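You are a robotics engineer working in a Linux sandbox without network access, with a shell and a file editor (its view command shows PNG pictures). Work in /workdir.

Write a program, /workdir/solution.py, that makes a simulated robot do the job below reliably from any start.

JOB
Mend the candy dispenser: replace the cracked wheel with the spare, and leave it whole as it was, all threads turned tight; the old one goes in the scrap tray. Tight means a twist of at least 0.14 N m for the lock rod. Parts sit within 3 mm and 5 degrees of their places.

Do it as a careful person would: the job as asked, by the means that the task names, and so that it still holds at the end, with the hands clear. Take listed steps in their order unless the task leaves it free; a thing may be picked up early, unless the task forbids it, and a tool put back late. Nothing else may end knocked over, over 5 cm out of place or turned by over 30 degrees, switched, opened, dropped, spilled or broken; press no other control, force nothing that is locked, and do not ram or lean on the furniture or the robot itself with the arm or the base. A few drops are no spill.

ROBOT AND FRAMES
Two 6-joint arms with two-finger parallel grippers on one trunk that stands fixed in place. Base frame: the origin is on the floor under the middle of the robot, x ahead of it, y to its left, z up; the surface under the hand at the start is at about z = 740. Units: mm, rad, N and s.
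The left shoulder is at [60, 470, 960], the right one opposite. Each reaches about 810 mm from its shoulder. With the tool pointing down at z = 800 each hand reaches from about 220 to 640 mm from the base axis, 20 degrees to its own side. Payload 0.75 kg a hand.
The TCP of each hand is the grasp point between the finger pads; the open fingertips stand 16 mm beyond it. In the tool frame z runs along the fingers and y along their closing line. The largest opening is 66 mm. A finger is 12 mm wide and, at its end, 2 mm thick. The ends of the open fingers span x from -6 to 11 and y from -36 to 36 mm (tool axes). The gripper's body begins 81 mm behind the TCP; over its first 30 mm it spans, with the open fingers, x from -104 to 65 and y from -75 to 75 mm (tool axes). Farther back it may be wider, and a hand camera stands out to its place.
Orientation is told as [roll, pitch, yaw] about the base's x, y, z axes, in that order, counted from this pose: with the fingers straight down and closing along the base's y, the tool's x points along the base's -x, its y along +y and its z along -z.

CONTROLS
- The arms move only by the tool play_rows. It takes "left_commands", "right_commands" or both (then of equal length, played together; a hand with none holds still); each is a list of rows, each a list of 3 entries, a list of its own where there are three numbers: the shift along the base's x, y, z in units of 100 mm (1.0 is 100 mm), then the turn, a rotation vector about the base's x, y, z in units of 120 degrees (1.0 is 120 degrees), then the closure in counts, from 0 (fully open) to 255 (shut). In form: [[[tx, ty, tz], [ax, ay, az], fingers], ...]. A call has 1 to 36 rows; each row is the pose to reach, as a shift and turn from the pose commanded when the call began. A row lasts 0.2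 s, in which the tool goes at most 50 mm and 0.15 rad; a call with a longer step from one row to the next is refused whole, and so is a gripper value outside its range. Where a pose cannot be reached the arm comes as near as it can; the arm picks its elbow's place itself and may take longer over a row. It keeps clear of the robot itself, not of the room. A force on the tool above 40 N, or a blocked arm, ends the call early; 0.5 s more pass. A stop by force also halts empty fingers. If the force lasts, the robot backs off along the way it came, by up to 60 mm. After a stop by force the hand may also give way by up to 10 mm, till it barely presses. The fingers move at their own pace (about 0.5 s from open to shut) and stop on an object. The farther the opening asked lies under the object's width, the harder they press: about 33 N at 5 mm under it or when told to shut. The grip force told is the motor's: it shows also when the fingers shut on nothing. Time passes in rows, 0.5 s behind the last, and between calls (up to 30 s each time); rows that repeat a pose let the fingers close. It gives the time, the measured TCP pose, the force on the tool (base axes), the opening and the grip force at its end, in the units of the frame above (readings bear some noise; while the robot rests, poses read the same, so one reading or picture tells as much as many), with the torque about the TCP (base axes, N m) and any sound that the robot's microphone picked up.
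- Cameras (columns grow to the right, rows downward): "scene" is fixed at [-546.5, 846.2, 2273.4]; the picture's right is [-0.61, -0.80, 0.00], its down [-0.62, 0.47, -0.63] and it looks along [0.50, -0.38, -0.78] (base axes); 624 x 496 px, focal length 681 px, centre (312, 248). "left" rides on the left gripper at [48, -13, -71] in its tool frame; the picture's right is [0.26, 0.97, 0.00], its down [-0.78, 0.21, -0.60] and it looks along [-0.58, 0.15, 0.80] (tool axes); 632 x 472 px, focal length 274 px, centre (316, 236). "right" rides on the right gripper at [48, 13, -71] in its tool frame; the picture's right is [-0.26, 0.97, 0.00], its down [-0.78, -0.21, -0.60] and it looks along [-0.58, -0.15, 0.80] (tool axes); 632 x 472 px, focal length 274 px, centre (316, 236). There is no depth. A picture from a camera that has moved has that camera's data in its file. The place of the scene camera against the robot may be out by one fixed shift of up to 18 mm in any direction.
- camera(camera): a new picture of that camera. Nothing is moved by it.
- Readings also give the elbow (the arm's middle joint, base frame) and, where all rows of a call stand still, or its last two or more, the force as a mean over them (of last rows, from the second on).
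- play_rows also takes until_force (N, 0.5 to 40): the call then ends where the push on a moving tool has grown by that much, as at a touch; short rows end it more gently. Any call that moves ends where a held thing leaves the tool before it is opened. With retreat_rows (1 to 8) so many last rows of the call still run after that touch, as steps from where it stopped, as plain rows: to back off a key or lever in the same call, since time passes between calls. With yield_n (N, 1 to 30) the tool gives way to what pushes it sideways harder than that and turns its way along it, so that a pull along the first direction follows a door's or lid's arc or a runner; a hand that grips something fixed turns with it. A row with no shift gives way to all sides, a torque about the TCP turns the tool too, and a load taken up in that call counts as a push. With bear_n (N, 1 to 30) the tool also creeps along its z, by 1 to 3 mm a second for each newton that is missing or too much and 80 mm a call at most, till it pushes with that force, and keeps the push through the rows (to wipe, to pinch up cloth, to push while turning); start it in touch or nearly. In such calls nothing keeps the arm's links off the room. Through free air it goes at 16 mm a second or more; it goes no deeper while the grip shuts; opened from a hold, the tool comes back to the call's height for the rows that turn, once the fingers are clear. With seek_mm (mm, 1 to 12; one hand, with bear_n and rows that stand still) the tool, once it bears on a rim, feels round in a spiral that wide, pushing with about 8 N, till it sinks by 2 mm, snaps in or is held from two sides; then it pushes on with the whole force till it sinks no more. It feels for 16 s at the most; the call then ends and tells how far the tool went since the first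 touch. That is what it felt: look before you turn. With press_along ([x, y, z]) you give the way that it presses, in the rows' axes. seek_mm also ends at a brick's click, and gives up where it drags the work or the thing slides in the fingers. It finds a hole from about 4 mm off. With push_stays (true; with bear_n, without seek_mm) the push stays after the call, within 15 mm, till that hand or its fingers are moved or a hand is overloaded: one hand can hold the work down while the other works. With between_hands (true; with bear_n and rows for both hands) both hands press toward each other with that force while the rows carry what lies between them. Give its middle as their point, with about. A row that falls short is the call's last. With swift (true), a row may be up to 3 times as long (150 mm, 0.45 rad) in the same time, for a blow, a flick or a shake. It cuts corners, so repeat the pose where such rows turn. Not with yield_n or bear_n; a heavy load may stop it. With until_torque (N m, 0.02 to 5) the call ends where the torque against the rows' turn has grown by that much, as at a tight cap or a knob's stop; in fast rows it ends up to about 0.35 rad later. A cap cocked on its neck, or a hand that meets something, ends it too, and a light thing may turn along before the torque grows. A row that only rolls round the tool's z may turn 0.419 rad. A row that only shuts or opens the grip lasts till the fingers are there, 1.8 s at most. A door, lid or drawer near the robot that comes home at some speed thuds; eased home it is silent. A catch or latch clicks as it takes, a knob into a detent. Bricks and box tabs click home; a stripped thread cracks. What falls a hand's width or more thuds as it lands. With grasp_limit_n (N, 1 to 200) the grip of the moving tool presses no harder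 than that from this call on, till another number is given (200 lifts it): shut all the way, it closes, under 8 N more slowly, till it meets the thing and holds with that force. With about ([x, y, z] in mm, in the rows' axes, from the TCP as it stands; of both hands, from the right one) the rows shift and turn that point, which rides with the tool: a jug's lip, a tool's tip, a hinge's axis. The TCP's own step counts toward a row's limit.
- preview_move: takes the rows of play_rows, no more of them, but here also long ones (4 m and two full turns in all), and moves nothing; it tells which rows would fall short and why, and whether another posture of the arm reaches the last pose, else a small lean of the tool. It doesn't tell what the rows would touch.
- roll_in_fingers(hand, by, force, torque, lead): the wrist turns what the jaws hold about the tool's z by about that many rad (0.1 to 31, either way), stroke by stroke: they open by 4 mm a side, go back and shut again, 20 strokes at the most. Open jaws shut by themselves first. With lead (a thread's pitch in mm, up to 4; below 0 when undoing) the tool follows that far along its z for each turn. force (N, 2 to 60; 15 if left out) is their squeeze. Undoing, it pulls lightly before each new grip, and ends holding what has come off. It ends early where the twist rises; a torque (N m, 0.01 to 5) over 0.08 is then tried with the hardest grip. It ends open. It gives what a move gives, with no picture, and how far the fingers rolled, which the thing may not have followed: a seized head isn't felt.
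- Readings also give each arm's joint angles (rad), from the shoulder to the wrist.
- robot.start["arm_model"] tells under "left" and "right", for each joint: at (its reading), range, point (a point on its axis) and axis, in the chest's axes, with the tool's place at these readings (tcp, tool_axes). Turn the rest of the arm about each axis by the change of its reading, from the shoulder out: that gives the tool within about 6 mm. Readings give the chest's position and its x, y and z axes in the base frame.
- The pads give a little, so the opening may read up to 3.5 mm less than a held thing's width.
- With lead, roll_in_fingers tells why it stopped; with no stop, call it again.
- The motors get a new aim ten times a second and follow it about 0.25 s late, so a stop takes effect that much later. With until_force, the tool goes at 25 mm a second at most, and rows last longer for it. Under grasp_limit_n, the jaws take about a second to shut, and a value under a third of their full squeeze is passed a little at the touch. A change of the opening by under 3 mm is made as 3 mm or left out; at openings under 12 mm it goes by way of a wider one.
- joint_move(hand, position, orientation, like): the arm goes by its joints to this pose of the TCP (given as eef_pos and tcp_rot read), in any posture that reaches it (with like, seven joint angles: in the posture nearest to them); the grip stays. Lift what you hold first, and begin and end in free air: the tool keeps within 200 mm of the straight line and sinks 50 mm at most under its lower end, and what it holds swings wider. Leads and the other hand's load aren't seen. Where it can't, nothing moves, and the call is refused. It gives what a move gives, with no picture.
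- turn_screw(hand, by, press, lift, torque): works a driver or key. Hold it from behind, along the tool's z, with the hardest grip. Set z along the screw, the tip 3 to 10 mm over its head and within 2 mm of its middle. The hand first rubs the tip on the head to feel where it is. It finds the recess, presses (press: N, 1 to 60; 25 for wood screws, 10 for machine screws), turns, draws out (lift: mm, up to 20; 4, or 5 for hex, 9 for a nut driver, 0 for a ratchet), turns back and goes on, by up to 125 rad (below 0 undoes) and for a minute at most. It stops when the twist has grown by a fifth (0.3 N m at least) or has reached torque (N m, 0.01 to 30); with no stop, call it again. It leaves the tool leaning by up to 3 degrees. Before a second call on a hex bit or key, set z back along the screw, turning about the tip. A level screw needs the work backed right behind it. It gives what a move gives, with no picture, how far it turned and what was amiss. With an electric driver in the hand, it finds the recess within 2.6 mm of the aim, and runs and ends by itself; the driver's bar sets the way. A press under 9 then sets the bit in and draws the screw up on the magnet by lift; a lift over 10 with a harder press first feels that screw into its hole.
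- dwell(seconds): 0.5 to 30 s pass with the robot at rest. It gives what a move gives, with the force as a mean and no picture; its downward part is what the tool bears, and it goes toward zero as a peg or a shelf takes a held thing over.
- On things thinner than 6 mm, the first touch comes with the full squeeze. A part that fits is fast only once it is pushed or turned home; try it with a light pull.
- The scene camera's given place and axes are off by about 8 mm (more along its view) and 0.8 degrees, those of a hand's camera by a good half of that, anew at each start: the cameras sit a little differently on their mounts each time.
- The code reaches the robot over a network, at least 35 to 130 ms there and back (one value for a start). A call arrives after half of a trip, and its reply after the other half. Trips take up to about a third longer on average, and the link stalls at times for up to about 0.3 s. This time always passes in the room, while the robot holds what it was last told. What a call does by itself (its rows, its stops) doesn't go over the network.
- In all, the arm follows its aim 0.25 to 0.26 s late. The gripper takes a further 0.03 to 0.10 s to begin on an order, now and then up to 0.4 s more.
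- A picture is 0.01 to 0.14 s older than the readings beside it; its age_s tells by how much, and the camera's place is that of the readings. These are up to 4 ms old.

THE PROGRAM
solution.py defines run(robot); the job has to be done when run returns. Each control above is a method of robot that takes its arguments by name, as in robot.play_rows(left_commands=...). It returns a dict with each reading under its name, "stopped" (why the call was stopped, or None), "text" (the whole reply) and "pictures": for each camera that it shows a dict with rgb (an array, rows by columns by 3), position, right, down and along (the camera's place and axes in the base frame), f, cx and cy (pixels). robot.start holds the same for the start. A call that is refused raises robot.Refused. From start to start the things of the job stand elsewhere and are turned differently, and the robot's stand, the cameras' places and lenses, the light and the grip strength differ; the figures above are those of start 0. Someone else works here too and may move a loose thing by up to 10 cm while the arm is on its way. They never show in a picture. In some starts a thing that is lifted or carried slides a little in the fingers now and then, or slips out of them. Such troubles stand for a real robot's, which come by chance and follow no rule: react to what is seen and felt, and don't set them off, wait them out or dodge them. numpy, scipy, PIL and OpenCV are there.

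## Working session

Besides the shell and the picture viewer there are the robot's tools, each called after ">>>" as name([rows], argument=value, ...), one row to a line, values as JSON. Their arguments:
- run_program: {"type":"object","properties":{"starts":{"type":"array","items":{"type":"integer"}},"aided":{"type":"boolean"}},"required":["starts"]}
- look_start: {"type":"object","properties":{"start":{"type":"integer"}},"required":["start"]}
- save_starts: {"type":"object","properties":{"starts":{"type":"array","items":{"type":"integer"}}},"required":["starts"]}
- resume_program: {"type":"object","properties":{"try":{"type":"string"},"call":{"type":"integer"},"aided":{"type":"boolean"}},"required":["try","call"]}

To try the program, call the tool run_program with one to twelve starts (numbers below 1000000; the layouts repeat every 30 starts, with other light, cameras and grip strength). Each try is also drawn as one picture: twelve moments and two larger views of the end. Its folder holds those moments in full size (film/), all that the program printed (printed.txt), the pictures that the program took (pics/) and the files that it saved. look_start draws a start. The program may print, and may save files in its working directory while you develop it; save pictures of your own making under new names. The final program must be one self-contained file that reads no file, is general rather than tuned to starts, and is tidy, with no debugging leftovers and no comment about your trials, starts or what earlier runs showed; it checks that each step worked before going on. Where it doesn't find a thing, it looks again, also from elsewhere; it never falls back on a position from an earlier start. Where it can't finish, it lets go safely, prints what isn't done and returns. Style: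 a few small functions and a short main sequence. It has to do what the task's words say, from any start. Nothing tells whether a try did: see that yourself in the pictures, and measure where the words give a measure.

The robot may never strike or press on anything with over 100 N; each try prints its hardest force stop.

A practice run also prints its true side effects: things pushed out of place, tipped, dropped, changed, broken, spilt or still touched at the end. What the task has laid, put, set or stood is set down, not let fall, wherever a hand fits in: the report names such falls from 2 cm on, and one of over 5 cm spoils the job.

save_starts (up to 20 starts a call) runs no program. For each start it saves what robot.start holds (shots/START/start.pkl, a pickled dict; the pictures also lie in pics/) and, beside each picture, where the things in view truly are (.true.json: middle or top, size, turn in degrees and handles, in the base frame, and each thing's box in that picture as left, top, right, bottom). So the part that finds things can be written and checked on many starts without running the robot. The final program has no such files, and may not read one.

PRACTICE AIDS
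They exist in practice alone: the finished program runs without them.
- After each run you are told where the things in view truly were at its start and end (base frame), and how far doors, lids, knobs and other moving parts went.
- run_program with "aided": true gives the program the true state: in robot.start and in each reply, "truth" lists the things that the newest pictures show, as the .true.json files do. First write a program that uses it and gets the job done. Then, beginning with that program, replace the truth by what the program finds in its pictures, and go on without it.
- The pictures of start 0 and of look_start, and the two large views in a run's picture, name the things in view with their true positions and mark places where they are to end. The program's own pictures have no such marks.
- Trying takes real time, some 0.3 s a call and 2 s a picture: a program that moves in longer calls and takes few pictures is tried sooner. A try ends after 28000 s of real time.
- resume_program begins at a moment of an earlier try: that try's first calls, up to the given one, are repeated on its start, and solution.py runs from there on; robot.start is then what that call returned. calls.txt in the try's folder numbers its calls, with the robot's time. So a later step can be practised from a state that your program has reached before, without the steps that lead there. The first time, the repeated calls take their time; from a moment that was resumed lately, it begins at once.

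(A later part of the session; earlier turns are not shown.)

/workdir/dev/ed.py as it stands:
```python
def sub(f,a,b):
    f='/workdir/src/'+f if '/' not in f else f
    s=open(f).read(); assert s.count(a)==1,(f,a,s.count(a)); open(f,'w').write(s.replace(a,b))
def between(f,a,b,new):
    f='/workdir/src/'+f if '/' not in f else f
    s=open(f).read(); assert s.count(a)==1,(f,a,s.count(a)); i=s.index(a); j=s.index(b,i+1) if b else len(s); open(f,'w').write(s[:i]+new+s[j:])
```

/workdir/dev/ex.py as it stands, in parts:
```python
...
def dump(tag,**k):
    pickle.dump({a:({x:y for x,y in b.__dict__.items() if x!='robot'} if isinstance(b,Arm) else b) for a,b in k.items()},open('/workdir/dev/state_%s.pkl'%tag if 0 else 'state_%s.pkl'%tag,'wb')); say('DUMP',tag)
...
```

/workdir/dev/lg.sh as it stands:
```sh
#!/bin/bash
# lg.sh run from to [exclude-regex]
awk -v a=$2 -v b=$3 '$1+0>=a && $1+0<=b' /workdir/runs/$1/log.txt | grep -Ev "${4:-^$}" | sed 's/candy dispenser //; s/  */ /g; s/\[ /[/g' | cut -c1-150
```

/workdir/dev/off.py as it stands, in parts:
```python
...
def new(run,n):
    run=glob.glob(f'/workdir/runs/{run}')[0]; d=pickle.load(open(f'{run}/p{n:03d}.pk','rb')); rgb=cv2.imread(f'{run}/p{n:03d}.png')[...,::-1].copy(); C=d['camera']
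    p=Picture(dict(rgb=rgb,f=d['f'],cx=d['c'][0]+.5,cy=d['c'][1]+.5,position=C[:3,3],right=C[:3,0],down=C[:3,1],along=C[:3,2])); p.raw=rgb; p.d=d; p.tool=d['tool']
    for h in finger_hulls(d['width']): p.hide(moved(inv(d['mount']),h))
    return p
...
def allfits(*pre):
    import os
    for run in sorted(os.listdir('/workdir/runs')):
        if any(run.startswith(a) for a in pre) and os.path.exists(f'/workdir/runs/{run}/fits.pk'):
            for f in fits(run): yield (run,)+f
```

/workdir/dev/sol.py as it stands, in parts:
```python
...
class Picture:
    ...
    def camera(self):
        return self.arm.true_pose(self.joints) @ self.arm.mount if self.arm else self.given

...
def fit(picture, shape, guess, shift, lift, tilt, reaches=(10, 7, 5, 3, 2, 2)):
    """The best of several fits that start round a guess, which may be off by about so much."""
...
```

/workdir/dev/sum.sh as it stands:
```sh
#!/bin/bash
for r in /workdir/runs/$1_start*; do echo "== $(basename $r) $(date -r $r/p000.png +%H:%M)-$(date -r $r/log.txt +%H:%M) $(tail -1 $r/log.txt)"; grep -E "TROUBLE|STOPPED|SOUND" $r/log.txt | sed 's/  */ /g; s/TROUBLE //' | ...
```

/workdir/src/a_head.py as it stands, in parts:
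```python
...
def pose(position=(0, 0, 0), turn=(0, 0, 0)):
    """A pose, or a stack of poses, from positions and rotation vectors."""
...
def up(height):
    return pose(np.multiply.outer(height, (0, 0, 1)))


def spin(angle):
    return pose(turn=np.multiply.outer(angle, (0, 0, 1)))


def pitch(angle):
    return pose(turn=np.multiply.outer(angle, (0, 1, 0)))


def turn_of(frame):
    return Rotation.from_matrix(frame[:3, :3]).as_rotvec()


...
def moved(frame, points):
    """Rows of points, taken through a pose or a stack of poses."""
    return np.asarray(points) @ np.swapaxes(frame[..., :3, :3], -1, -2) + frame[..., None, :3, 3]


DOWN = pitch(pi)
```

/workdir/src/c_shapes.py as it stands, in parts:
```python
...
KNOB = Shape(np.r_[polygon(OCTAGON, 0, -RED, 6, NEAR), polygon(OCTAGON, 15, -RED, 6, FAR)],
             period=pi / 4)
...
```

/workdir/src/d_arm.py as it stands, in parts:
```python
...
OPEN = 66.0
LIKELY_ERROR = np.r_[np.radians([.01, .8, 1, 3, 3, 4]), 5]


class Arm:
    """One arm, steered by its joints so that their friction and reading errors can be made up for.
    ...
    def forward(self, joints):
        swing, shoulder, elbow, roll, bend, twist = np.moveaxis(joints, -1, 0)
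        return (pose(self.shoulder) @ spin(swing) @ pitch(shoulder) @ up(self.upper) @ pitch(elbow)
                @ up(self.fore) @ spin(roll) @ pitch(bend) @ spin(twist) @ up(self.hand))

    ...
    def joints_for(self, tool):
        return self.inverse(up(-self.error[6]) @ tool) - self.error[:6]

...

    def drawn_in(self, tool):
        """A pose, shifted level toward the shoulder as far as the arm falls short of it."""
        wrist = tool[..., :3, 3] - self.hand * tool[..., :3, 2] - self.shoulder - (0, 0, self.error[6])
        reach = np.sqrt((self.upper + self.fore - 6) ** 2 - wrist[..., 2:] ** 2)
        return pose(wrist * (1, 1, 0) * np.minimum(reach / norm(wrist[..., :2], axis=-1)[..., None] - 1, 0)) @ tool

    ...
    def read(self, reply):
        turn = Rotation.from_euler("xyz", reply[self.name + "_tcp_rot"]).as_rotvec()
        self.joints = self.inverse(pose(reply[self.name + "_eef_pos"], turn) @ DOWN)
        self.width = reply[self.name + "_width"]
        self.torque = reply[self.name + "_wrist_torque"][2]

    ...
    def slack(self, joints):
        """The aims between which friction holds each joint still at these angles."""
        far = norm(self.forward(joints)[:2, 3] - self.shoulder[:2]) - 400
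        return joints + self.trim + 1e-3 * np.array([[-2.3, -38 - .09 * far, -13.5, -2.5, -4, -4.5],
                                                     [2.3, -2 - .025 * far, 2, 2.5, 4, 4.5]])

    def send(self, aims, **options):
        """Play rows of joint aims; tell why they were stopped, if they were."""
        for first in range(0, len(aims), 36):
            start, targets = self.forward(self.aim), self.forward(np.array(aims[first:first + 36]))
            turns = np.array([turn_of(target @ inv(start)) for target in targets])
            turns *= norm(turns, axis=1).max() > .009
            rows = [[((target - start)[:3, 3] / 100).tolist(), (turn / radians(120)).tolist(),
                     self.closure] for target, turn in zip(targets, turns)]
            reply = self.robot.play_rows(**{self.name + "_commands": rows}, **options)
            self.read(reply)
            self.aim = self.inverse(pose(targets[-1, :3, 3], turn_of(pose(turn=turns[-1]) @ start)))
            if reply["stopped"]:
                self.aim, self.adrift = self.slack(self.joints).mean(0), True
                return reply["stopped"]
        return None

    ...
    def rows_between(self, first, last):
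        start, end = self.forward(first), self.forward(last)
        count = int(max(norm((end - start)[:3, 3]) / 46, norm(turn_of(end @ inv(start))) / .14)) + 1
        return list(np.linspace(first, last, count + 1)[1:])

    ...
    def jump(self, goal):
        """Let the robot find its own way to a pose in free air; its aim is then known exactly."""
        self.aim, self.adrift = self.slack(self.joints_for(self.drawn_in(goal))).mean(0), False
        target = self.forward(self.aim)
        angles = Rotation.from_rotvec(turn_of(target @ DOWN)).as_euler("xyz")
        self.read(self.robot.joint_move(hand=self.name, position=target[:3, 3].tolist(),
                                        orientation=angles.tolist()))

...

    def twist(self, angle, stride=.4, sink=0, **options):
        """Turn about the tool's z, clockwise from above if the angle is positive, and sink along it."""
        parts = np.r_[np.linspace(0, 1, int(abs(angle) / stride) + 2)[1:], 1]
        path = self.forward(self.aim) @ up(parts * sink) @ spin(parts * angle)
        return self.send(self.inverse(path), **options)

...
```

```bash
cd /workdir; head -1 runs/036_start16/log.txt | cut -c1-700; tail -n +2 runs/036_start16/log.txt | awk '{k=$0; sub(/^[^ ]* [^ ]* [^ ]* /,"",k); a[k]=a[k]" ("$1","$2","$3")"} END{for(k in a) print k, "::", a[k]}' | cut -c1-900 | head -30
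```

```text
{'stopped': None, 'text': "left hand would fall short: row 2 (row 2: the arm would meet the robot's body; short by 78.0 mm and 0.0 rad; no clear posture reaches the last pose from here)", 'left hand would fall short': "row 2 (row 2: the arm would meet the robot's body; short by 78.0 mm and 0.0 rad; no clear posture reaches the last pose from here)", 'truth': [{'name': 'candy dispenser base', 'centre': [383.0, 72.0, 802.0], 'size': [132.0, 153.0, 124.0], 'yaw': -84.0, 'tilt': 0, 'foot_top_z': [740.0, 864.0]}, {'name': 'spare', 'centre': [222.0, 15.0, 751.0], 'size': [78.0, 78.0, 22.0], 'yaw': -135.0, 'tilt': 0, 'foot_top_z': [740.0, 762.0]}, {'name': 'brush disc', 'centre': [394.0, 73.0, 843.
left hand would fall short: row 2 (row 2: the arm would meet the robot's body; short by 69.0 mm and 0.0 rad; no clear posture reaches the last pose from here; it does with the tool turned by [-0.262, 0.454, 0.0] rad about the base axes) ::  (15,-60,220) (15,-15,200) (250,-60,220) (250,-15,200)
left hand would fall short: row 2 (row 2: the arm would meet the robot's body; short by 86.0 mm and 0.0 rad; no clear posture reaches the last pose from here) ::  (15,-105,200) (250,-105,200)
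left hand would fall short: row 2 (row 2: the arm would meet the robot's body; short by 67.0 mm and 0.0 rad; no clear posture reaches the last pose from here; it does with the tool turned by [0.14, 0.506, 0.0] rad about the base axes) ::  (15,-105,220) (250,-105,220)
left hand would fall short: row 2 (row 2: the arm would meet the robot's body; short by 78.0 mm and 0.0 rad; no clear posture reaches the last pose from here) ::  (15,-150,200) (250,-150,200)
left hand would fall short: row 2 (row 2: the arm would meet the robot's body; short by 40.0 mm and 0.0 rad; no clear posture reaches the last pose from here; it does with the tool turned by [-0.14, 0.227, 0.0] rad about the base axes) ::  (15,30,220)
every row is in reach ::  (15,-150,240) (15,-150,260) (15,-150,280) (15,-150,300) (15,-105,260) (15,-105,280) (15,-105,300) (15,-60,260) (15,-60,280) (15,-60,300) (15,-15,220) (15,-15,240) (15,-15,260) (15,-15,280) (15,-15,300) (15,30,240) (15,30,260) (15,30,280) (15,30,300) (15,75,260) (15,75,280) (15,75,300) (250,-150,240) (250,-150,260) (250,-150,280) (250,-150,300) (250,-105,260) (250,-105,280) (250,-105,300) (250,-60,260) (250,-60,280) (250,-60,300) (250,-15,220) (250,-15,240) (250,-15,260) (250,-15,280) (250,-15,300) (250,30,240) (250,30,260) (250,30,280) (250,30,300) (250,75,260) (250,75,280) (250,75,300)
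left hand would fall short: row 2 (row 2: the arm would meet the robot's body; short by 43.0 mm and 0.0 rad; no clear posture reaches the last pose from here; it does with the tool turned by [-0.122, 0.227, 0.0] rad about the base axes) ::  (15,-150,220) (250,-150,220)
left hand would fall short: row 2 (row 2: the arm would meet the robot's body; short by 28.0 mm and 0.0 rad; no clear posture reaches the last pose from here; it does with the tool turned by [-0.122, 0.227, 0.0] rad about the base axes) ::  (15,-60,240) (250,-60,240)
left hand would fall short: row 2 (row 2: the arm would meet the robot's body; short by 42.0 mm and 0.0 rad; no clear posture reaches the last pose from here; it does with the tool turned by [-0.14, 0.227, 0.0] rad about the base axes) ::  (250,30,220)
left hand would fall short: row 2 (row 2: the arm would meet the robot's body; short by 89.0 mm and 0.0 rad; no clear posture reaches the last pose from here) ::  (15,30,200)
left hand would fall short: row 2 (row 2: the arm would meet the robot's body; short by 26.0 mm and 0.0 rad; no clear posture reaches the last pose from here; it does with the tool turned by [-0.122, 0.227, 0.0] rad about the base axes) ::  (15,75,240) (250,75,240)
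left hand would fall short: row 2 (row 2: the arm would meet the robot's body; short by 71.0 mm and 0.0 rad; no clear posture reaches the last pose from here; it does with the tool turned by [-0.262, 0.454, 0.0] rad about the base axes) ::  (15,75,220) (250,75,220)
left hand would fall short: row 2 (row 2: the arm would meet the robot's body; short by 20.0 mm and 0.0 rad; no clear posture reaches the last pose from here; it does with the tool turned by [0.07, 0.244, 0.0] rad about the base axes) ::  (15,-105,240) (250,-105,240)
left hand would fall short: row 2 (row 2: the arm would meet the robot's body; short by 87.0 mm and 0.0 rad; no clear posture reaches the last pose from here) ::  (15,-60,200) (15,75,200) (250,-60,200) (250,30,200) (250,75,200)
```

```bash
cd /workdir; cat src/a_head.py src/b_vision.py src/c_shapes.py src/d_arm.py > solution.py; cat >> solution.py <<'E'

def run(robot):
    import pickle
    L=open('log.txt','w')
    arm=Arm(robot,'left'); other=Arm(robot,'right')
    other.jump(pose((230,-470,1070))@DOWN)
    arm.jump(pose((300,100,1070))@spin(-.9)@DOWN)
    start=arm.forward(arm.aim)
    def ok(T,c):
        rows=[[((t-start)[:3,3]/100).tolist(),(turn_of(t@inv(start))/radians(120)).tolist(),c] for t in (up(200)@T,T)]
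        return 'body' not in robot.preview_move(left_commands=rows)['text']
    out=[]
    for z,lean,c,step in ((766,0,0,15),(766,0,200,45),(800,0,0,45),(828,0,0,45),(766,.3,0,45),(766,.6,0,45)):
        line=[]
        for yaw in range(-195,106,step):
            lo,hi=160,288
            for _ in range(6):
                x=(lo+hi)/2
                T=pose((x,100,z))@spin(radians(yaw))@pitch(-lean)@DOWN
                if ok(T,c): hi=x
                else: lo=x
            line.append(f'{yaw}:{hi:.0f}'); out.append((pose((hi,100,z))@spin(radians(yaw))@pitch(-lean)@DOWN,c))
        print(z,lean,c,*line,file=L,flush=True)
    pickle.dump(out,open('keep.pk','wb'))
E
```

```text
(no output)
```

>>> run_program(starts=[16])

```text
start 16: the program ran to its end; ended at 23 s after 338 calls; force stops 0; side effects: none; picture: runs/037_start16/film.png
truly, at the start (base frame, mm): candy dispenser base middle [383.0, 72.0, 802.0], turned -84.0 degrees; spare middle [222.0, 15.0, 751.0], turned -135.0 degrees; brush disc middle [394.0, 73.0, 843.0], turned -84.0 degrees; candy dispenser globe middle [394.0, 73.0, 876.0], turned -84.0 degrees; candy dispenser lid middle [394.0, 73.0, 926.0], turned -84.0 degrees; lock rod middle [394.0, 73.0, 908.0], turned -84.0 degrees; cracked wheel middle [394.0, 73.0, 821.0], turned -84.0 degrees; scrap tray top [352.0, -244.0, 744.0], turned -117.0 degrees; scrap tray middle [352.0, -244.0, 753.0], turned -117.0 degrees
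truly, at the end (base frame, mm): candy dispenser base middle [383.0, 72.0, 802.0], turned -84.0 degrees; spare middle [222.0, 15.0, 751.0], turned -135.0 degrees; brush disc middle [394.0, 73.0, 843.0], turned -84.0 degrees; candy dispenser globe middle [394.0, 73.0, 876.0], turned -84.0 degrees; candy dispenser lid middle [394.0, 73.0, 926.0], turned -84.0 degrees; lock rod middle [394.0, 73.0, 908.0], turned -84.0 degrees; scrap tray top [352.0, -244.0, 744.0], turned -117.0 degrees; scrap tray middle [352.0, -244.0, 753.0], turned -117.0 degrees; leaflet middle [638.0, 120.0, 873.0], turned -80.0 degrees
```

```bash
cd /workdir; cat runs/037_start16/log.txt
```

```text
766 0 0 -195:220 -180:204 -165:220 -150:232 -135:240 -120:244 -105:244 -90:240 -75:244 -60:244 -45:240 -30:232 -15:220 0:206 15:220 30:232 45:240 60:242 75:242 90:240 105:242
766 0 200 -195:220 -150:232 -105:244 -60:244 -15:220 30:232 75:242
800 0 0 -195:212 -150:222 -105:238 -60:236 -15:210 30:222 75:236
828 0 0 -195:200 -150:206 -105:224 -60:224 -15:202 30:212 75:222
766 0.3 0 -195:204 -150:216 -105:242 -60:262 -15:266 30:248 75:258
766 0.6 0 -195:200 -150:206 -105:242 -60:242 -15:278 30:272 75:266
```

```bash
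cd /workdir
cd dev; cat > kn.py <<'E'
from off import *
import os
items={}
for run,n,name,g,f,s,a in allfits('035','034','033'):
    if name=='LID': last=(run,n,f,s) if not (run,n) in items or 1 else 0; lids=items.setdefault(('L',run,n),[]); lids.append((s,f))
    if name=='KNOB': items.setdefault(('K',run,n),g)
data=[]
for k in items:
    if k[0]=='K':
        p=new(k[1],k[2]); T=p.d['truth']; top=p.camera@items[k]
        rod=T['lock rod']; lid=T['candy dispenser lid']
        data.append((k[1:],p,top,rod,lid))
for k,p,top,rod,lid in data:
    out=[]
    for pr in [(.3,2,.005),(1.5,2,.01),(1.5,3,.02)]:
        s,kn=max((fit(p,KNOB,top@up(r)@spin(t),*pr) for r in (0,3,6) for t in (0,pi/8)),key=itemgetter(0))
        out.append(f'{s:.2f} {(inv(top)@kn)[2,3]:5.2f} {norm((inv(top)@kn)[:2,3]):.1f}')
    print(k,'true',rod[2]-908,(rod-lid)[:2],'cam',(inv(top)@p.camera)[:3,3].round(0),' | '.join(out))
E
python3 kn.py
```

```text
('033_start0', 13) true 0.0 [0. 0.] cam [-41.  24. 122.] 1.00 -0.25 0.1 | 1.00 -0.56 0.3 | 1.00 -0.61 0.3
('033_start1', 13) true 0.0 [0. 0.] cam [-45.  20. 130.] 1.00 -0.22 0.0 | 1.00 -0.27 0.1 | 1.00 -0.28 0.1
('033_start10', 13) true 0.0 [0. 0.] cam [-50.  25. 131.] 1.00 -0.51 0.2 | 1.00 -0.99 0.5 | 1.00 -0.98 0.5
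('033_start16', 13) true 0.0 [0. 0.] cam [-39.  23. 122.] 1.00 -0.25 0.0 | 1.00 -0.26 0.0 | 1.00 -0.20 0.1
('033_start2', 13) true 0.0 [0. 0.] cam [-47.  31. 127.] 0.98 -0.43 0.1 | 0.98 -0.43 0.2 | 0.98 -0.50 0.2
('033_start2', 17) true 5.0 [0. 0.] cam [-45.  38. 123.] 0.92  5.22 0.4 | 0.98  4.72 0.8 | 0.98  4.36 0.9
('033_start2', 21) true 5.0 [ 1. -1.] cam [-46.  42. 122.] 0.75  6.05 0.5 | 0.90  4.41 1.8 | 0.98  4.86 1.4
('033_start2', 23) true 6.0 [0. 1.] cam [-57.  59. 125.] 0.50  7.63 0.4 | 0.83  4.11 3.8 | 0.83  4.51 3.5
('033_start2', 25) true 6.0 [0. 1.] cam [-58.  59. 129.] 0.48  7.62 0.4 | 0.85  4.18 3.9 | 0.85  4.48 3.7
('033_start2', 27) true 6.0 [0. 1.] cam [-59.  58. 130.] 0.44  7.91 0.4 | 0.90  4.03 4.0 | 0.90  4.45 3.7
('033_start29', 13) true 0.0 [0. 0.] cam [-26.  41. 124.] 1.00 -0.08 0.1 | 1.00 -0.20 0.1 | 0.98 -0.54 0.3
('033_start3', 13) true 0.0 [0. 0.] cam [-38.  36. 126.] 1.00 -0.34 0.1 | 1.00 -0.58 0.3 | 1.00 -0.61 0.3
('033_start5', 13) true 0.0 [0. 0.] cam [-51.  24. 126.] 1.00  0.02 0.0 | 1.00 -0.02 0.1 | 0.98 -0.88 0.4
('033_start6', 13) true 0.0 [0. 0.] cam [-53.  20. 130.] 1.00 -0.23 0.2 | 1.00 -0.64 0.4 | 1.00 -0.71 0.4
('033_start7', 13) true 0.0 [0. 0.] cam [-43.  23. 127.] 0.96 -0.30 0.1 | 0.96 -0.57 0.3 | 0.98 -0.26 0.2
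('033_start8', 13) true 0.0 [0. 0.] cam [-40.  17. 123.] 1.00 -0.34 0.1 | 1.00 -0.33 0.2 | 1.00 -0.57 0.3
('033_start9', 13) true 0.0 [0. 0.] cam [-46.  27. 128.] 1.00 -0.19 0.1 | 1.00 -0.64 0.4 | 1.00 -0.68 0.4
('035_start0', 13) true 0.0 [0. 0.] cam [-41.  24. 122.] 1.00 -0.31 0.1 | 1.00 -0.57 0.2 | 1.00 -0.63 0.3
('035_start0', 64) true 6.0 [-1.  0.] cam [-39.  24. 124.] 0.88  4.48 0.5 | 0.98  4.88 0.7 | 0.96  4.83 0.7
('035_start0', 66) true 6.0 [-1.  0.] cam [-41.  26. 122.] 0.85  4.37 0.5 | 1.00  4.75 0.7 | 1.00  4.72 0.7
('035_start0', 68) true 0.0 [ 0. -1.] cam [-40.  25. 123.] 0.79  0.77 0.3 | 1.00 -0.37 1.1 | 1.00 -0.36 1.1
('035_start1', 13) true 0.0 [0. 0.] cam [-45.  19. 130.] 1.00 -0.30 0.1 | 1.00 -0.41 0.2 | 1.00 -0.43 0.2
('035_start1', 60) true 6.0 [0. 0.] cam [-46.  20. 131.] 0.94  5.20 0.3 | 0.96  5.20 0.4 | 0.98  5.28 0.3
('035_start1', 62) true 6.0 [0. 0.] cam [-45.  19. 132.] 0.98  5.23 0.3 | 1.00  5.24 0.4 | 1.00  4.92 0.5
('035_start1', 64) true 0.0 [ 0. -1.] cam [-45.  18. 131.] 1.00 -0.31 0.4 | 1.00 -0.47 0.5 | 1.00 -0.46 0.5
('035_start10', 13) true 0.0 [0. 0.] cam [-49.  24. 131.] 1.00 -0.40 0.1 | 1.00 -0.81 0.4 | 1.00 -0.84 0.4
('035_start10', 60) true 6.0 [-1.  1.] cam [-51.  24. 132.] 0.40  5.45 0.3 | 0.96  5.09 1.7 | 0.96  4.97 1.7
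('035_start10', 63) true 6.0 [-1.  1.] cam [-49.  24. 132.] 0.38  6.01 0.3 | 0.96  5.19 1.8 | 0.96  4.96 1.8
('035_start10', 66) true 6.0 [-1.  1.] cam [-48.  25. 133.] 0.35  5.30 0.3 | 0.98  5.26 1.7 | 0.96  5.02 1.8
('035_start10', 69) true 6.0 [-1.  1.] cam [-49.  25. 131.] 0.35  6.21 0.4 | 0.96  5.11 1.8 | 0.96  5.07 1.8
('035_start10', 72) true 6.0 [-1.  1.] cam [-51.  24. 131.] 0.38  6.18 0.3 | 0.96  5.19 1.7 | 0.96  5.03 1.7
('035_start10', 75) true 6.0 [-1.  1.] cam [-50.  24. 133.] 0.38  6.11 0.3 | 0.96  5.19 1.8 | 0.96  5.00 1.8
('035_start11', 13) true 0.0 [0. 0.] cam [-42.  25. 126.] 1.00 -0.46 0.2 | 1.00 -0.73 0.3 | 1.00 -0.72 0.3
('035_start11', 80) true 6.0 [ 1. -1.] cam [-42.  24. 129.] 0.79  6.63 0.6 | 1.00  4.94 1.6 | 1.00  5.24 1.5
('035_start11', 82) true 6.0 [ 1. -1.] cam [-42.  24. 127.] 0.73  6.72 0.6 | 1.00  4.94 1.7 | 1.00  5.18 1.6
('035_start11', 84) true 0.0 [1. 1.] cam [-43.  24. 128.] 0.98  0.55 0.5 | 1.00 -0.07 0.8 | 1.00 -0.08 0.9
('035_start11', 86) true 0.0 [1. 0.] cam [-42.  23. 127.] 0.94  0.05 0.6 | 1.00 -0.50 0.8 | 1.00 -0.50 0.9
('035_start12', 13) true 0.0 [0. 0.] cam [-48.   6. 125.] 0.96 -0.19 0.2 | 0.96 -0.51 0.4 | 0.98 -0.54 0.4
('035_start12', 70) true 6.0 [0. 0.] cam [-47.   5. 127.] 0.90  5.96 0.4 | 0.98  4.89 1.1 | 0.98  4.82 1.1
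('035_start12', 72) true 6.0 [0. 0.] cam [-47.   6. 126.] 0.88  5.87 0.4 | 0.92  4.76 1.1 | 0.92  4.94 1.0
('035_start12', 74) true 0.0 [1. 0.] cam [-47.   6. 128.] 0.75  1.22 0.3 | 0.98 -0.31 1.3 | 0.98 -0.18 1.3
('035_start13', 13) true 0.0 [0. 0.] cam [-49.  24. 133.] 0.98 -0.32 0.1 | 1.00 -0.54 0.2 | 1.00 -0.58 0.3
('035_start13', 63) true 5.0 [0. 0.] cam [-47.  26. 135.] 1.00  4.15 0.2 | 1.00  4.47 0.4 | 1.00  4.79 0.6
('035_start13', 65) true 5.0 [0. 0.] cam [-47.  25. 135.] 1.00  3.97 0.2 | 1.00  4.36 0.4 | 1.00  4.76 0.6
('035_start13', 67) true 0.0 [0. 0.] cam [-49.  25. 136.] 1.00 -0.84 0.1 | 1.00 -0.83 0.1 | 1.00 -0.85 0.2
('035_start14', 13) true 0.0 [0. 0.] cam [-42.  23. 130.] 0.96  0.03 0.0 | 0.96  0.08 0.0 | 0.94 -0.22 0.1
('035_start14', 60) true 6.0 [-1.  0.] cam [-41.  25. 129.] 0.90  4.56 0.5 | 1.00  4.69 0.7 | 1.00  4.90 0.8
('035_start14', 62) true 6.0 [-1.  0.] cam [-41.  23. 129.] 0.88  4.02 0.3 | 1.00  4.96 0.7 | 1.00  4.96 0.7
('035_start14', 64) true 0.0 [0. 0.] cam [-40.  24. 129.] 1.00 -0.44 0.0 | 1.00 -0.42 0.0 | 1.00 -0.37 0.0
('035_start16', 13) true 0.0 [0. 0.] cam [-39.  24. 121.] 1.00 -0.32 0.1 | 1.00 -0.38 0.1 | 1.00 -0.35 0.1
('035_start2', 13) true 0.0 [0. 0.] cam [-46.  32. 126.] 0.98 -0.31 0.1 | 1.00 -0.52 0.2 | 1.00 -0.57 0.3
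('035_start2', 67) true 6.0 [-1.  1.] cam [-45.  33. 130.] 0.90  4.32 0.3 | 1.00  4.69 0.5 | 1.00  4.64 0.5
('035_start2', 69) true 6.0 [-1.  1.] cam [-45.  34. 127.] 0.90  4.42 0.4 | 0.98  4.84 0.6 | 0.98  4.45 0.5
('035_start2', 71) true 0.0 [-1.  0.] cam [-45.  34. 128.] 0.96 -1.14 0.4 | 1.00 -0.90 0.6 | 1.00 -1.01 0.5
('035_start29', 13) true 0.0 [0. 0.] cam [-30.  38. 122.] 0.96 -0.34 0.1 | 0.96 -0.62 0.3 | 0.96 -0.64 0.3
('035_start3', 13) true 0.0 [0. 0.] cam [-36.  37. 126.] 1.00 -0.30 0.1 | 1.00 -0.60 0.3 | 1.00 -0.66 0.3
('035_start3', 64) true 6.0 [ 0. -2.] cam [-37.  37. 126.] 0.90  5.08 0.1 | 0.90  4.93 0.1 | 0.90  5.22 0.1
('035_start3', 66) true 6.0 [ 0. -2.] cam [-38.  37. 126.] 0.90  5.20 0.1 | 0.90  5.13 0.1 | 0.90  5.37 0.2
('035_start3', 68) true 0.0 [1. 0.] cam [-38.  38. 127.] 1.00 -0.26 0.5 | 1.00 -0.59 0.7 | 1.00 -0.62 0.7
('035_start6', 13) true 0.0 [0. 0.] cam [-53.  21. 131.] 1.00 -0.23 0.2 | 1.00 -0.68 0.4 | 1.00 -0.75 0.5
('035_start6', 62) true 6.0 [0. 0.] cam [-53.  20. 132.] 1.00  4.69 0.2 | 1.00  4.92 0.3 | 1.00  4.90 0.3
('035_start6', 64) true 6.0 [0. 0.] cam [-53.  21. 132.] 1.00  4.58 0.2 | 1.00  4.14 0.4 | 1.00  4.43 0.3
('035_start6', 66) true 0.0 [0. 0.] cam [-52.  21. 132.] 1.00 -1.04 0.2 | 1.00 -0.96 0.3 | 1.00 -1.00 0.4
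```

```bash
cd /workdir; cat src/a_head.py src/b_vision.py src/c_shapes.py src/d_arm.py > solution.py; cat >> solution.py <<'E'

def run(robot):
    L=open('log.txt','w')
    arm=Arm(robot,'left'); other=Arm(robot,'right')
    other.jump(pose((230,-470,1070))@DOWN)
    arm.jump(pose((215,200,900))@spin(-1.8)@DOWN)
    def go(dz,n):
        r=robot.play_rows(left_commands=[[[0,0,dz*(i+1)/n/100],[0,0,0],0] for i in range(n)])
        print([k for k in r if not k.startswith(('left_','right_'))], r['left_eef_pos'], r['stopped'],[l for l in r['text'].split('\n') if not l.startswith(('left_','right_','chest'))],file=L)
    go(-20,2); go(-100,8); go(0,2); go(30,3)
    try: print(robot.joint_move(hand='left',position=[215,200,770],orientation=[0,0,-1.8])['text'][:300],file=L)
    except Exception as e: print('REF',e,file=L)
E
```

```text
(no output)
```

>>> run_program(starts=[16], aided=true)

```text
start 16: the program ran to its end; ended at 8 s after 7 calls; force stops 0; side effects: none; picture: runs/038_start16/film.png
truly, at the start (base frame, mm): candy dispenser base middle [383.0, 72.0, 802.0], turned -84.0 degrees; spare middle [222.0, 15.0, 751.0], turned -135.0 degrees; brush disc middle [394.0, 73.0, 843.0], turned -84.0 degrees; candy dispenser globe middle [394.0, 73.0, 876.0], turned -84.0 degrees; candy dispenser lid middle [394.0, 73.0, 926.0], turned -84.0 degrees; lock rod middle [394.0, 73.0, 908.0], turned -84.0 degrees; cracked wheel middle [394.0, 73.0, 821.0], turned -84.0 degrees; scrap tray top [352.0, -244.0, 744.0], turned -117.0 degrees; scrap tray middle [352.0, -244.0, 753.0], turned -117.0 degrees
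truly, at the end (base frame, mm): candy dispenser base middle [383.0, 72.0, 802.0], turned -84.0 degrees; spare middle [222.0, 15.0, 751.0], turned -135.0 degrees; brush disc middle [394.0, 73.0, 843.0], turned -84.0 degrees; candy dispenser globe middle [394.0, 73.0, 876.0], turned -84.0 degrees; candy dispenser lid middle [394.0, 73.0, 926.0], turned -84.0 degrees; lock rod middle [394.0, 73.0, 908.0], turned -84.0 degrees; scrap tray top [352.0, -244.0, 744.0], turned -117.0 degrees; scrap tray middle [352.0, -244.0, 753.0], turned -117.0 degrees; leaflet middle [638.0, 120.0, 873.0], turned -80.0 degrees
```

```bash
cd /workdir; cut -c1-600 runs/038_start16/log.txt
```

```text
['stopped', 'text', 'clock', "left joints allow a turn about the tool's z of", 'chest position', 'chest axes', 'truth', 'pictures'] [216.6, 197.5, 886.9] None ['clock: 4.8', "left joints allow a turn about the tool's z of: [2.269, -3.665]"]
['stopped', 'text', 'clock', 'left hand out of reach, approached as far as the arm can', "left joints allow a turn about the tool's z of", 'chest position', 'chest axes', 'truth', 'pictures'] [217.0, 196.9, 842.7] None ['clock: 6.2', "left hand out of reach, approached as far as the arm can: row 4 (row 4: the arm would meet the robot's body; short by 5.0 mm and 0.0 rad)", "left joints allow a turn about the tool's z of: [2.269, -0.175]"]
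['stopped', 'text', 'clock', "left joints allow a turn about the tool's z of", 'chest position', 'chest axes', 'truth', 'pictures'] [217.0, 196.9, 842.5] None ['clock: 7.2', "left joints allow a turn about the tool's z of: [2.269, -0.175]"]
['stopped', 'text', 'clock', "left joints allow a turn about the tool's z of", 'chest position', 'chest axes', 'truth', 'pictures'] [213.1, 203.7, 858.1] None ['clock: 8.3', "left joints allow a turn about the tool's z of: [2.269, -3.665]"]
REF it found no way there; nothing moved
```

```bash
cd /workdir; n=$(grep "STOPPED" runs/035_start12/log.txt | head -1 | awk '{print $1}'); dev/lg.sh 035_start12 $((n-8)) $((n+3)) | head -40; for s in 0 1 2 3 6 10 11 12 13 14; do awk '/enter/&&!/->/{e++} e>=1&&/go (8|9|10|11|12) /&&!d{print FILENAME, $0; d=1}' runs/035_start$s/log.txt | sed 's/  */ /g' | cut -c1-140; done
```

```text
162 349.2 go 6 [452.1 76.5 766.8][0.1 0.3]y-71.9 miss [0.3 -0.5 0.8] F12
163 350.5 jaws 0 21.3 [452.2 76. 766.7][0.1 0. ]y-71.9 F2
163 350.5 fetch -> [424.3 340. 810. ][0. 0.]y79.4
163 350.5 line_up left [424.3 340. 810. ][0. 0.]y79.4 
164 357.5 TRUE spare [429. 314. 892. 80. 0.]
164 357.5 go 21 [433. 313.2 907.9][0.3 0.2]y11.5 miss [0.7 1.1 -0.7] F15
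165 357.5 PIC 35 left [433. 313.2 907.9][0.3 0.2]y11.5 err [-0. -0.1 -0.7 0.1 -3.1] 0.8
165 357.5 fit WHEEL_WHITE (0.83 [428.9 312.4 881.4][-0.6 -0.3]y79.4) d [-0.3 0.1 0.2] c0.60
165 357.5 fit BASE (0.95 [422.2 340.9 740.8][-0. 0.]y-40.6) d [0. 0.3 0.8] c0.70
165 357.5 enter left [422.2 340.9 810. ][0. 0.]y79.2 
166 359.6 TRUE spare [423. 343. 892. 80. 0.]
166 359.6 go 4 [427.1 342.6 908.5][0.4 0. ]y11.8 miss [0.5 0.8 0. ] F16
167 359.6 PIC 36 left [427.1 342.6 908.5][0.4 0. ]y11.8 err [-0. -0.1 -0.7 0.1 -3.1] 0.8
167 359.6 fit WHEEL_WHITE (0.85 [423. 341.6 881.9][-0.5 0.2]y79.6) d [-0. -0.1 -0.1] c0.62
168 361.7 TRUE spare [424. 342. 880. 80. 0.]
168 361.7 go 4 [427.3 341.9 895.8][0.1 0.1]y11.6 miss [0.8 0.2 1.2] F6
169 363.6 TRUE spare [423. 342. 867. 80. 0.]
169 363.6 go 5 [426.5 341.5 883.1][0. 0.1]y11.6 miss [-0.1 -0.2 1.5] F4
170 365.7 STOPPED stopped in row 8 (left hand): the force on the tool passed its limit at 56 N (the readings are from after the stop); the commanded p
170 365.7 TRUE spare [423. 342. 854. 79. 1.]
170 365.7 TROUBLE stopped in row 8 (left hand): the force on the tool passed its limit at 56 N (the readings are from after the stop); the commanded p
170 365.7 recover stopped in row 8 (left hand): the force on the tool passed its limit at 56 N (the readings are from after the stop); the commanded p
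171 367.6 TRUE spare [422. 343. 870. 79. 2.]
171 367.6 go 4 [426.8 342.4 883.4][0.7 0. ]y11.4 miss [-0.9 0.8 -4.2] F9
171 367.6 set_down left [440. 880. 740.][0. 0.]y139.2 
172 375.5 TRUE spare [435. 879. 960. 139. 3.]
173 379.1 TRUE spare [438. 883. 781. 139. 2.]
173 379.1 go 46 [442.6 884. 794.2][-0.3 -0.1]y71.4 miss [1.2 -0.1 -2.4] F5
runs/035_start0/log.txt 181 408.3 go 9 [292.2 207.2 841. ][-0.1 -0.5]y-36.6 miss [-0.1 -0.4 0.6] F7
runs/035_start1/log.txt 175 394.0 go 9 [489.5 135.9 841.6][ 0.5 -0.5]y-51.1 miss [-0.5 0.3 0.1] F4
runs/035_start2/log.txt 206 499.7 go 9 [413.4 49.3 842.7][-0. -0.5]y-104.9 miss [ 0.2 -0.3 1.4] F6
runs/035_start3/log.txt 198 470.1 go 9 [272. 106.5 840.1][-0.5 0.5]y0.2 miss [ 0.3 -0.2 0.3] F6
runs/035_start6/log.txt 187 400.0 go 9 [410.3 230.3 840.5][-0.1 0.2]y-39.5 miss [-0.2 0.6 0.1] F4
runs/035_start10/log.txt 183 410.5 go 9 [424.2 193.2 843.2][-0.9 0.2]y-30.5 miss [-0.9 0.3 0.4] F7
runs/035_start11/log.txt 227 486.5 go 9 [405.4 174.2 839.9][-0.3 0.4]y-24.7 miss [-0.2 0.3 -1. ] F5
runs/035_start12/log.txt 186 409.9 go 12 [442.9 880.3 797. ][0. 0.]y71.3 miss [-0.8 -1.3 -1. ] F6
runs/035_start13/log.txt 188 418.9 go 9 [329.8 173.1 840.5][-0.1 -0.1]y-45.1 miss [-0. -0.2 0.5] F5
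runs/035_start14/log.txt 174 399.5 go 9 [294.5 219.2 839.6][-0.5 -0.3]y-29.8 miss [ 0. -0.3 -0.2] F7
```

```bash
cd /workdir; cat dev/ed.py; python3 - <<'E'
import sys; sys.path.insert(0,'dev')
from ed import *
D='src/d_arm.py'; P='src/e_parts.py'; B='src/f_bench.py'; G='src/g_steps.py'
sub(D,'''LIKELY_ERROR = np.r_[np.radians([.01, .8, 1, 3, 3, 4]), 5]
''','''LIKELY_ERROR = np.r_[np.radians([.01, .8, 1, 3, 3, 4]), 5]
HAND = np.array([np.multiply(corner, (*signs, 1)) for signs in product((-1, 1), repeat=2)
                 for corner in ((15, 50, 0), (35, 70, -55), (35, 70, -160))])
''')
sub(D,'''    def drawn_in(self, tool):''','''    def clears_trunk(self, tool):
        """Whether the robot lets the hand come this near to the front of its own plate."""
        as_read = self.forward(self.joints_for(tool))
        return np.hypot(moved(as_read, HAND)[..., 0].min(-1) - 53, as_read[..., 2, 3] - 760) > 120

    def drawn_in(self, tool):''')
sub(D,'''            if reply["stopped"]:
                self.aim, self.adrift = self.slack(self.joints).mean(0), True
                return reply["stopped"]
''','''            if reply["stopped"] or "out of reach" in reply["text"]:
                self.aim, self.adrift = self.slack(self.joints).mean(0), True
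                return reply["stopped"] or f"the {self.name} hand does not get there"
''')
between(D,'''        self.aim, self.adrift = self.slack(self.joints_for(self.drawn_in(goal)))''','''    def twist(''','''        aim = self.slack(self.joints_for(self.drawn_in(goal))).mean(0)
        target = self.forward(aim)
        angles = Rotation.from_rotvec(turn_of(target @ DOWN)).as_euler("xyz")
        self.read(self.robot.joint_move(hand=self.name, position=target[:3, 3].tolist(),
                                        orientation=angles.tolist()))
        self.aim, self.adrift = aim, False

    def jaws(self, width, relax=True):
        """Open to a width, or grip with 0; relaxed, the arm then pushes no way at all."""
        self.closure = round(255 * (1 - width / OPEN))
        aim = self.slack(self.joints).mean(0) if relax else self.aim
        self.send(self.rows_between(self.aim, aim) + [aim] * 3)

    def lean(self, angle):
        """Aim the shoulder lower, so that the hand bears on what it grips, or back up."""
        self.send([self.aim + (0, angle, 0, 0, 0, 0)])

''')
E
grep -n "def twist" -B8 src/d_arm.py
```

```text
def sub(f,a,b):
    f='/workdir/src/'+f if '/' not in f else f
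    s=open(f).read(); assert s.count(a)==1,(f,a,s.count(a)); open(f,'w').write(s.replace(a,b))
def between(f,a,b,new):
    f='/workdir/src/'+f if '/' not in f else f
    s=open(f).read(); assert s.count(a)==1,(f,a,s.count(a)); i=s.index(a); j=s.index(b,i+1) if b else len(s); open(f,'w').write(s[:i]+new+s[j:])
177-        self.closure = round(255 * (1 - width / OPEN))
178-        aim = self.slack(self.joints).mean(0) if relax else self.aim
179-        self.send(self.rows_between(self.aim, aim) + [aim] * 3)
180-
181-    def lean(self, angle):
182-        """Aim the shoulder lower, so that the hand bears on what it grips, or back up."""
183-        self.send([self.aim + (0, angle, 0, 0, 0, 0)])
184-
185:    def twist(self, angle, stride=.4, sink=0, **options):
```

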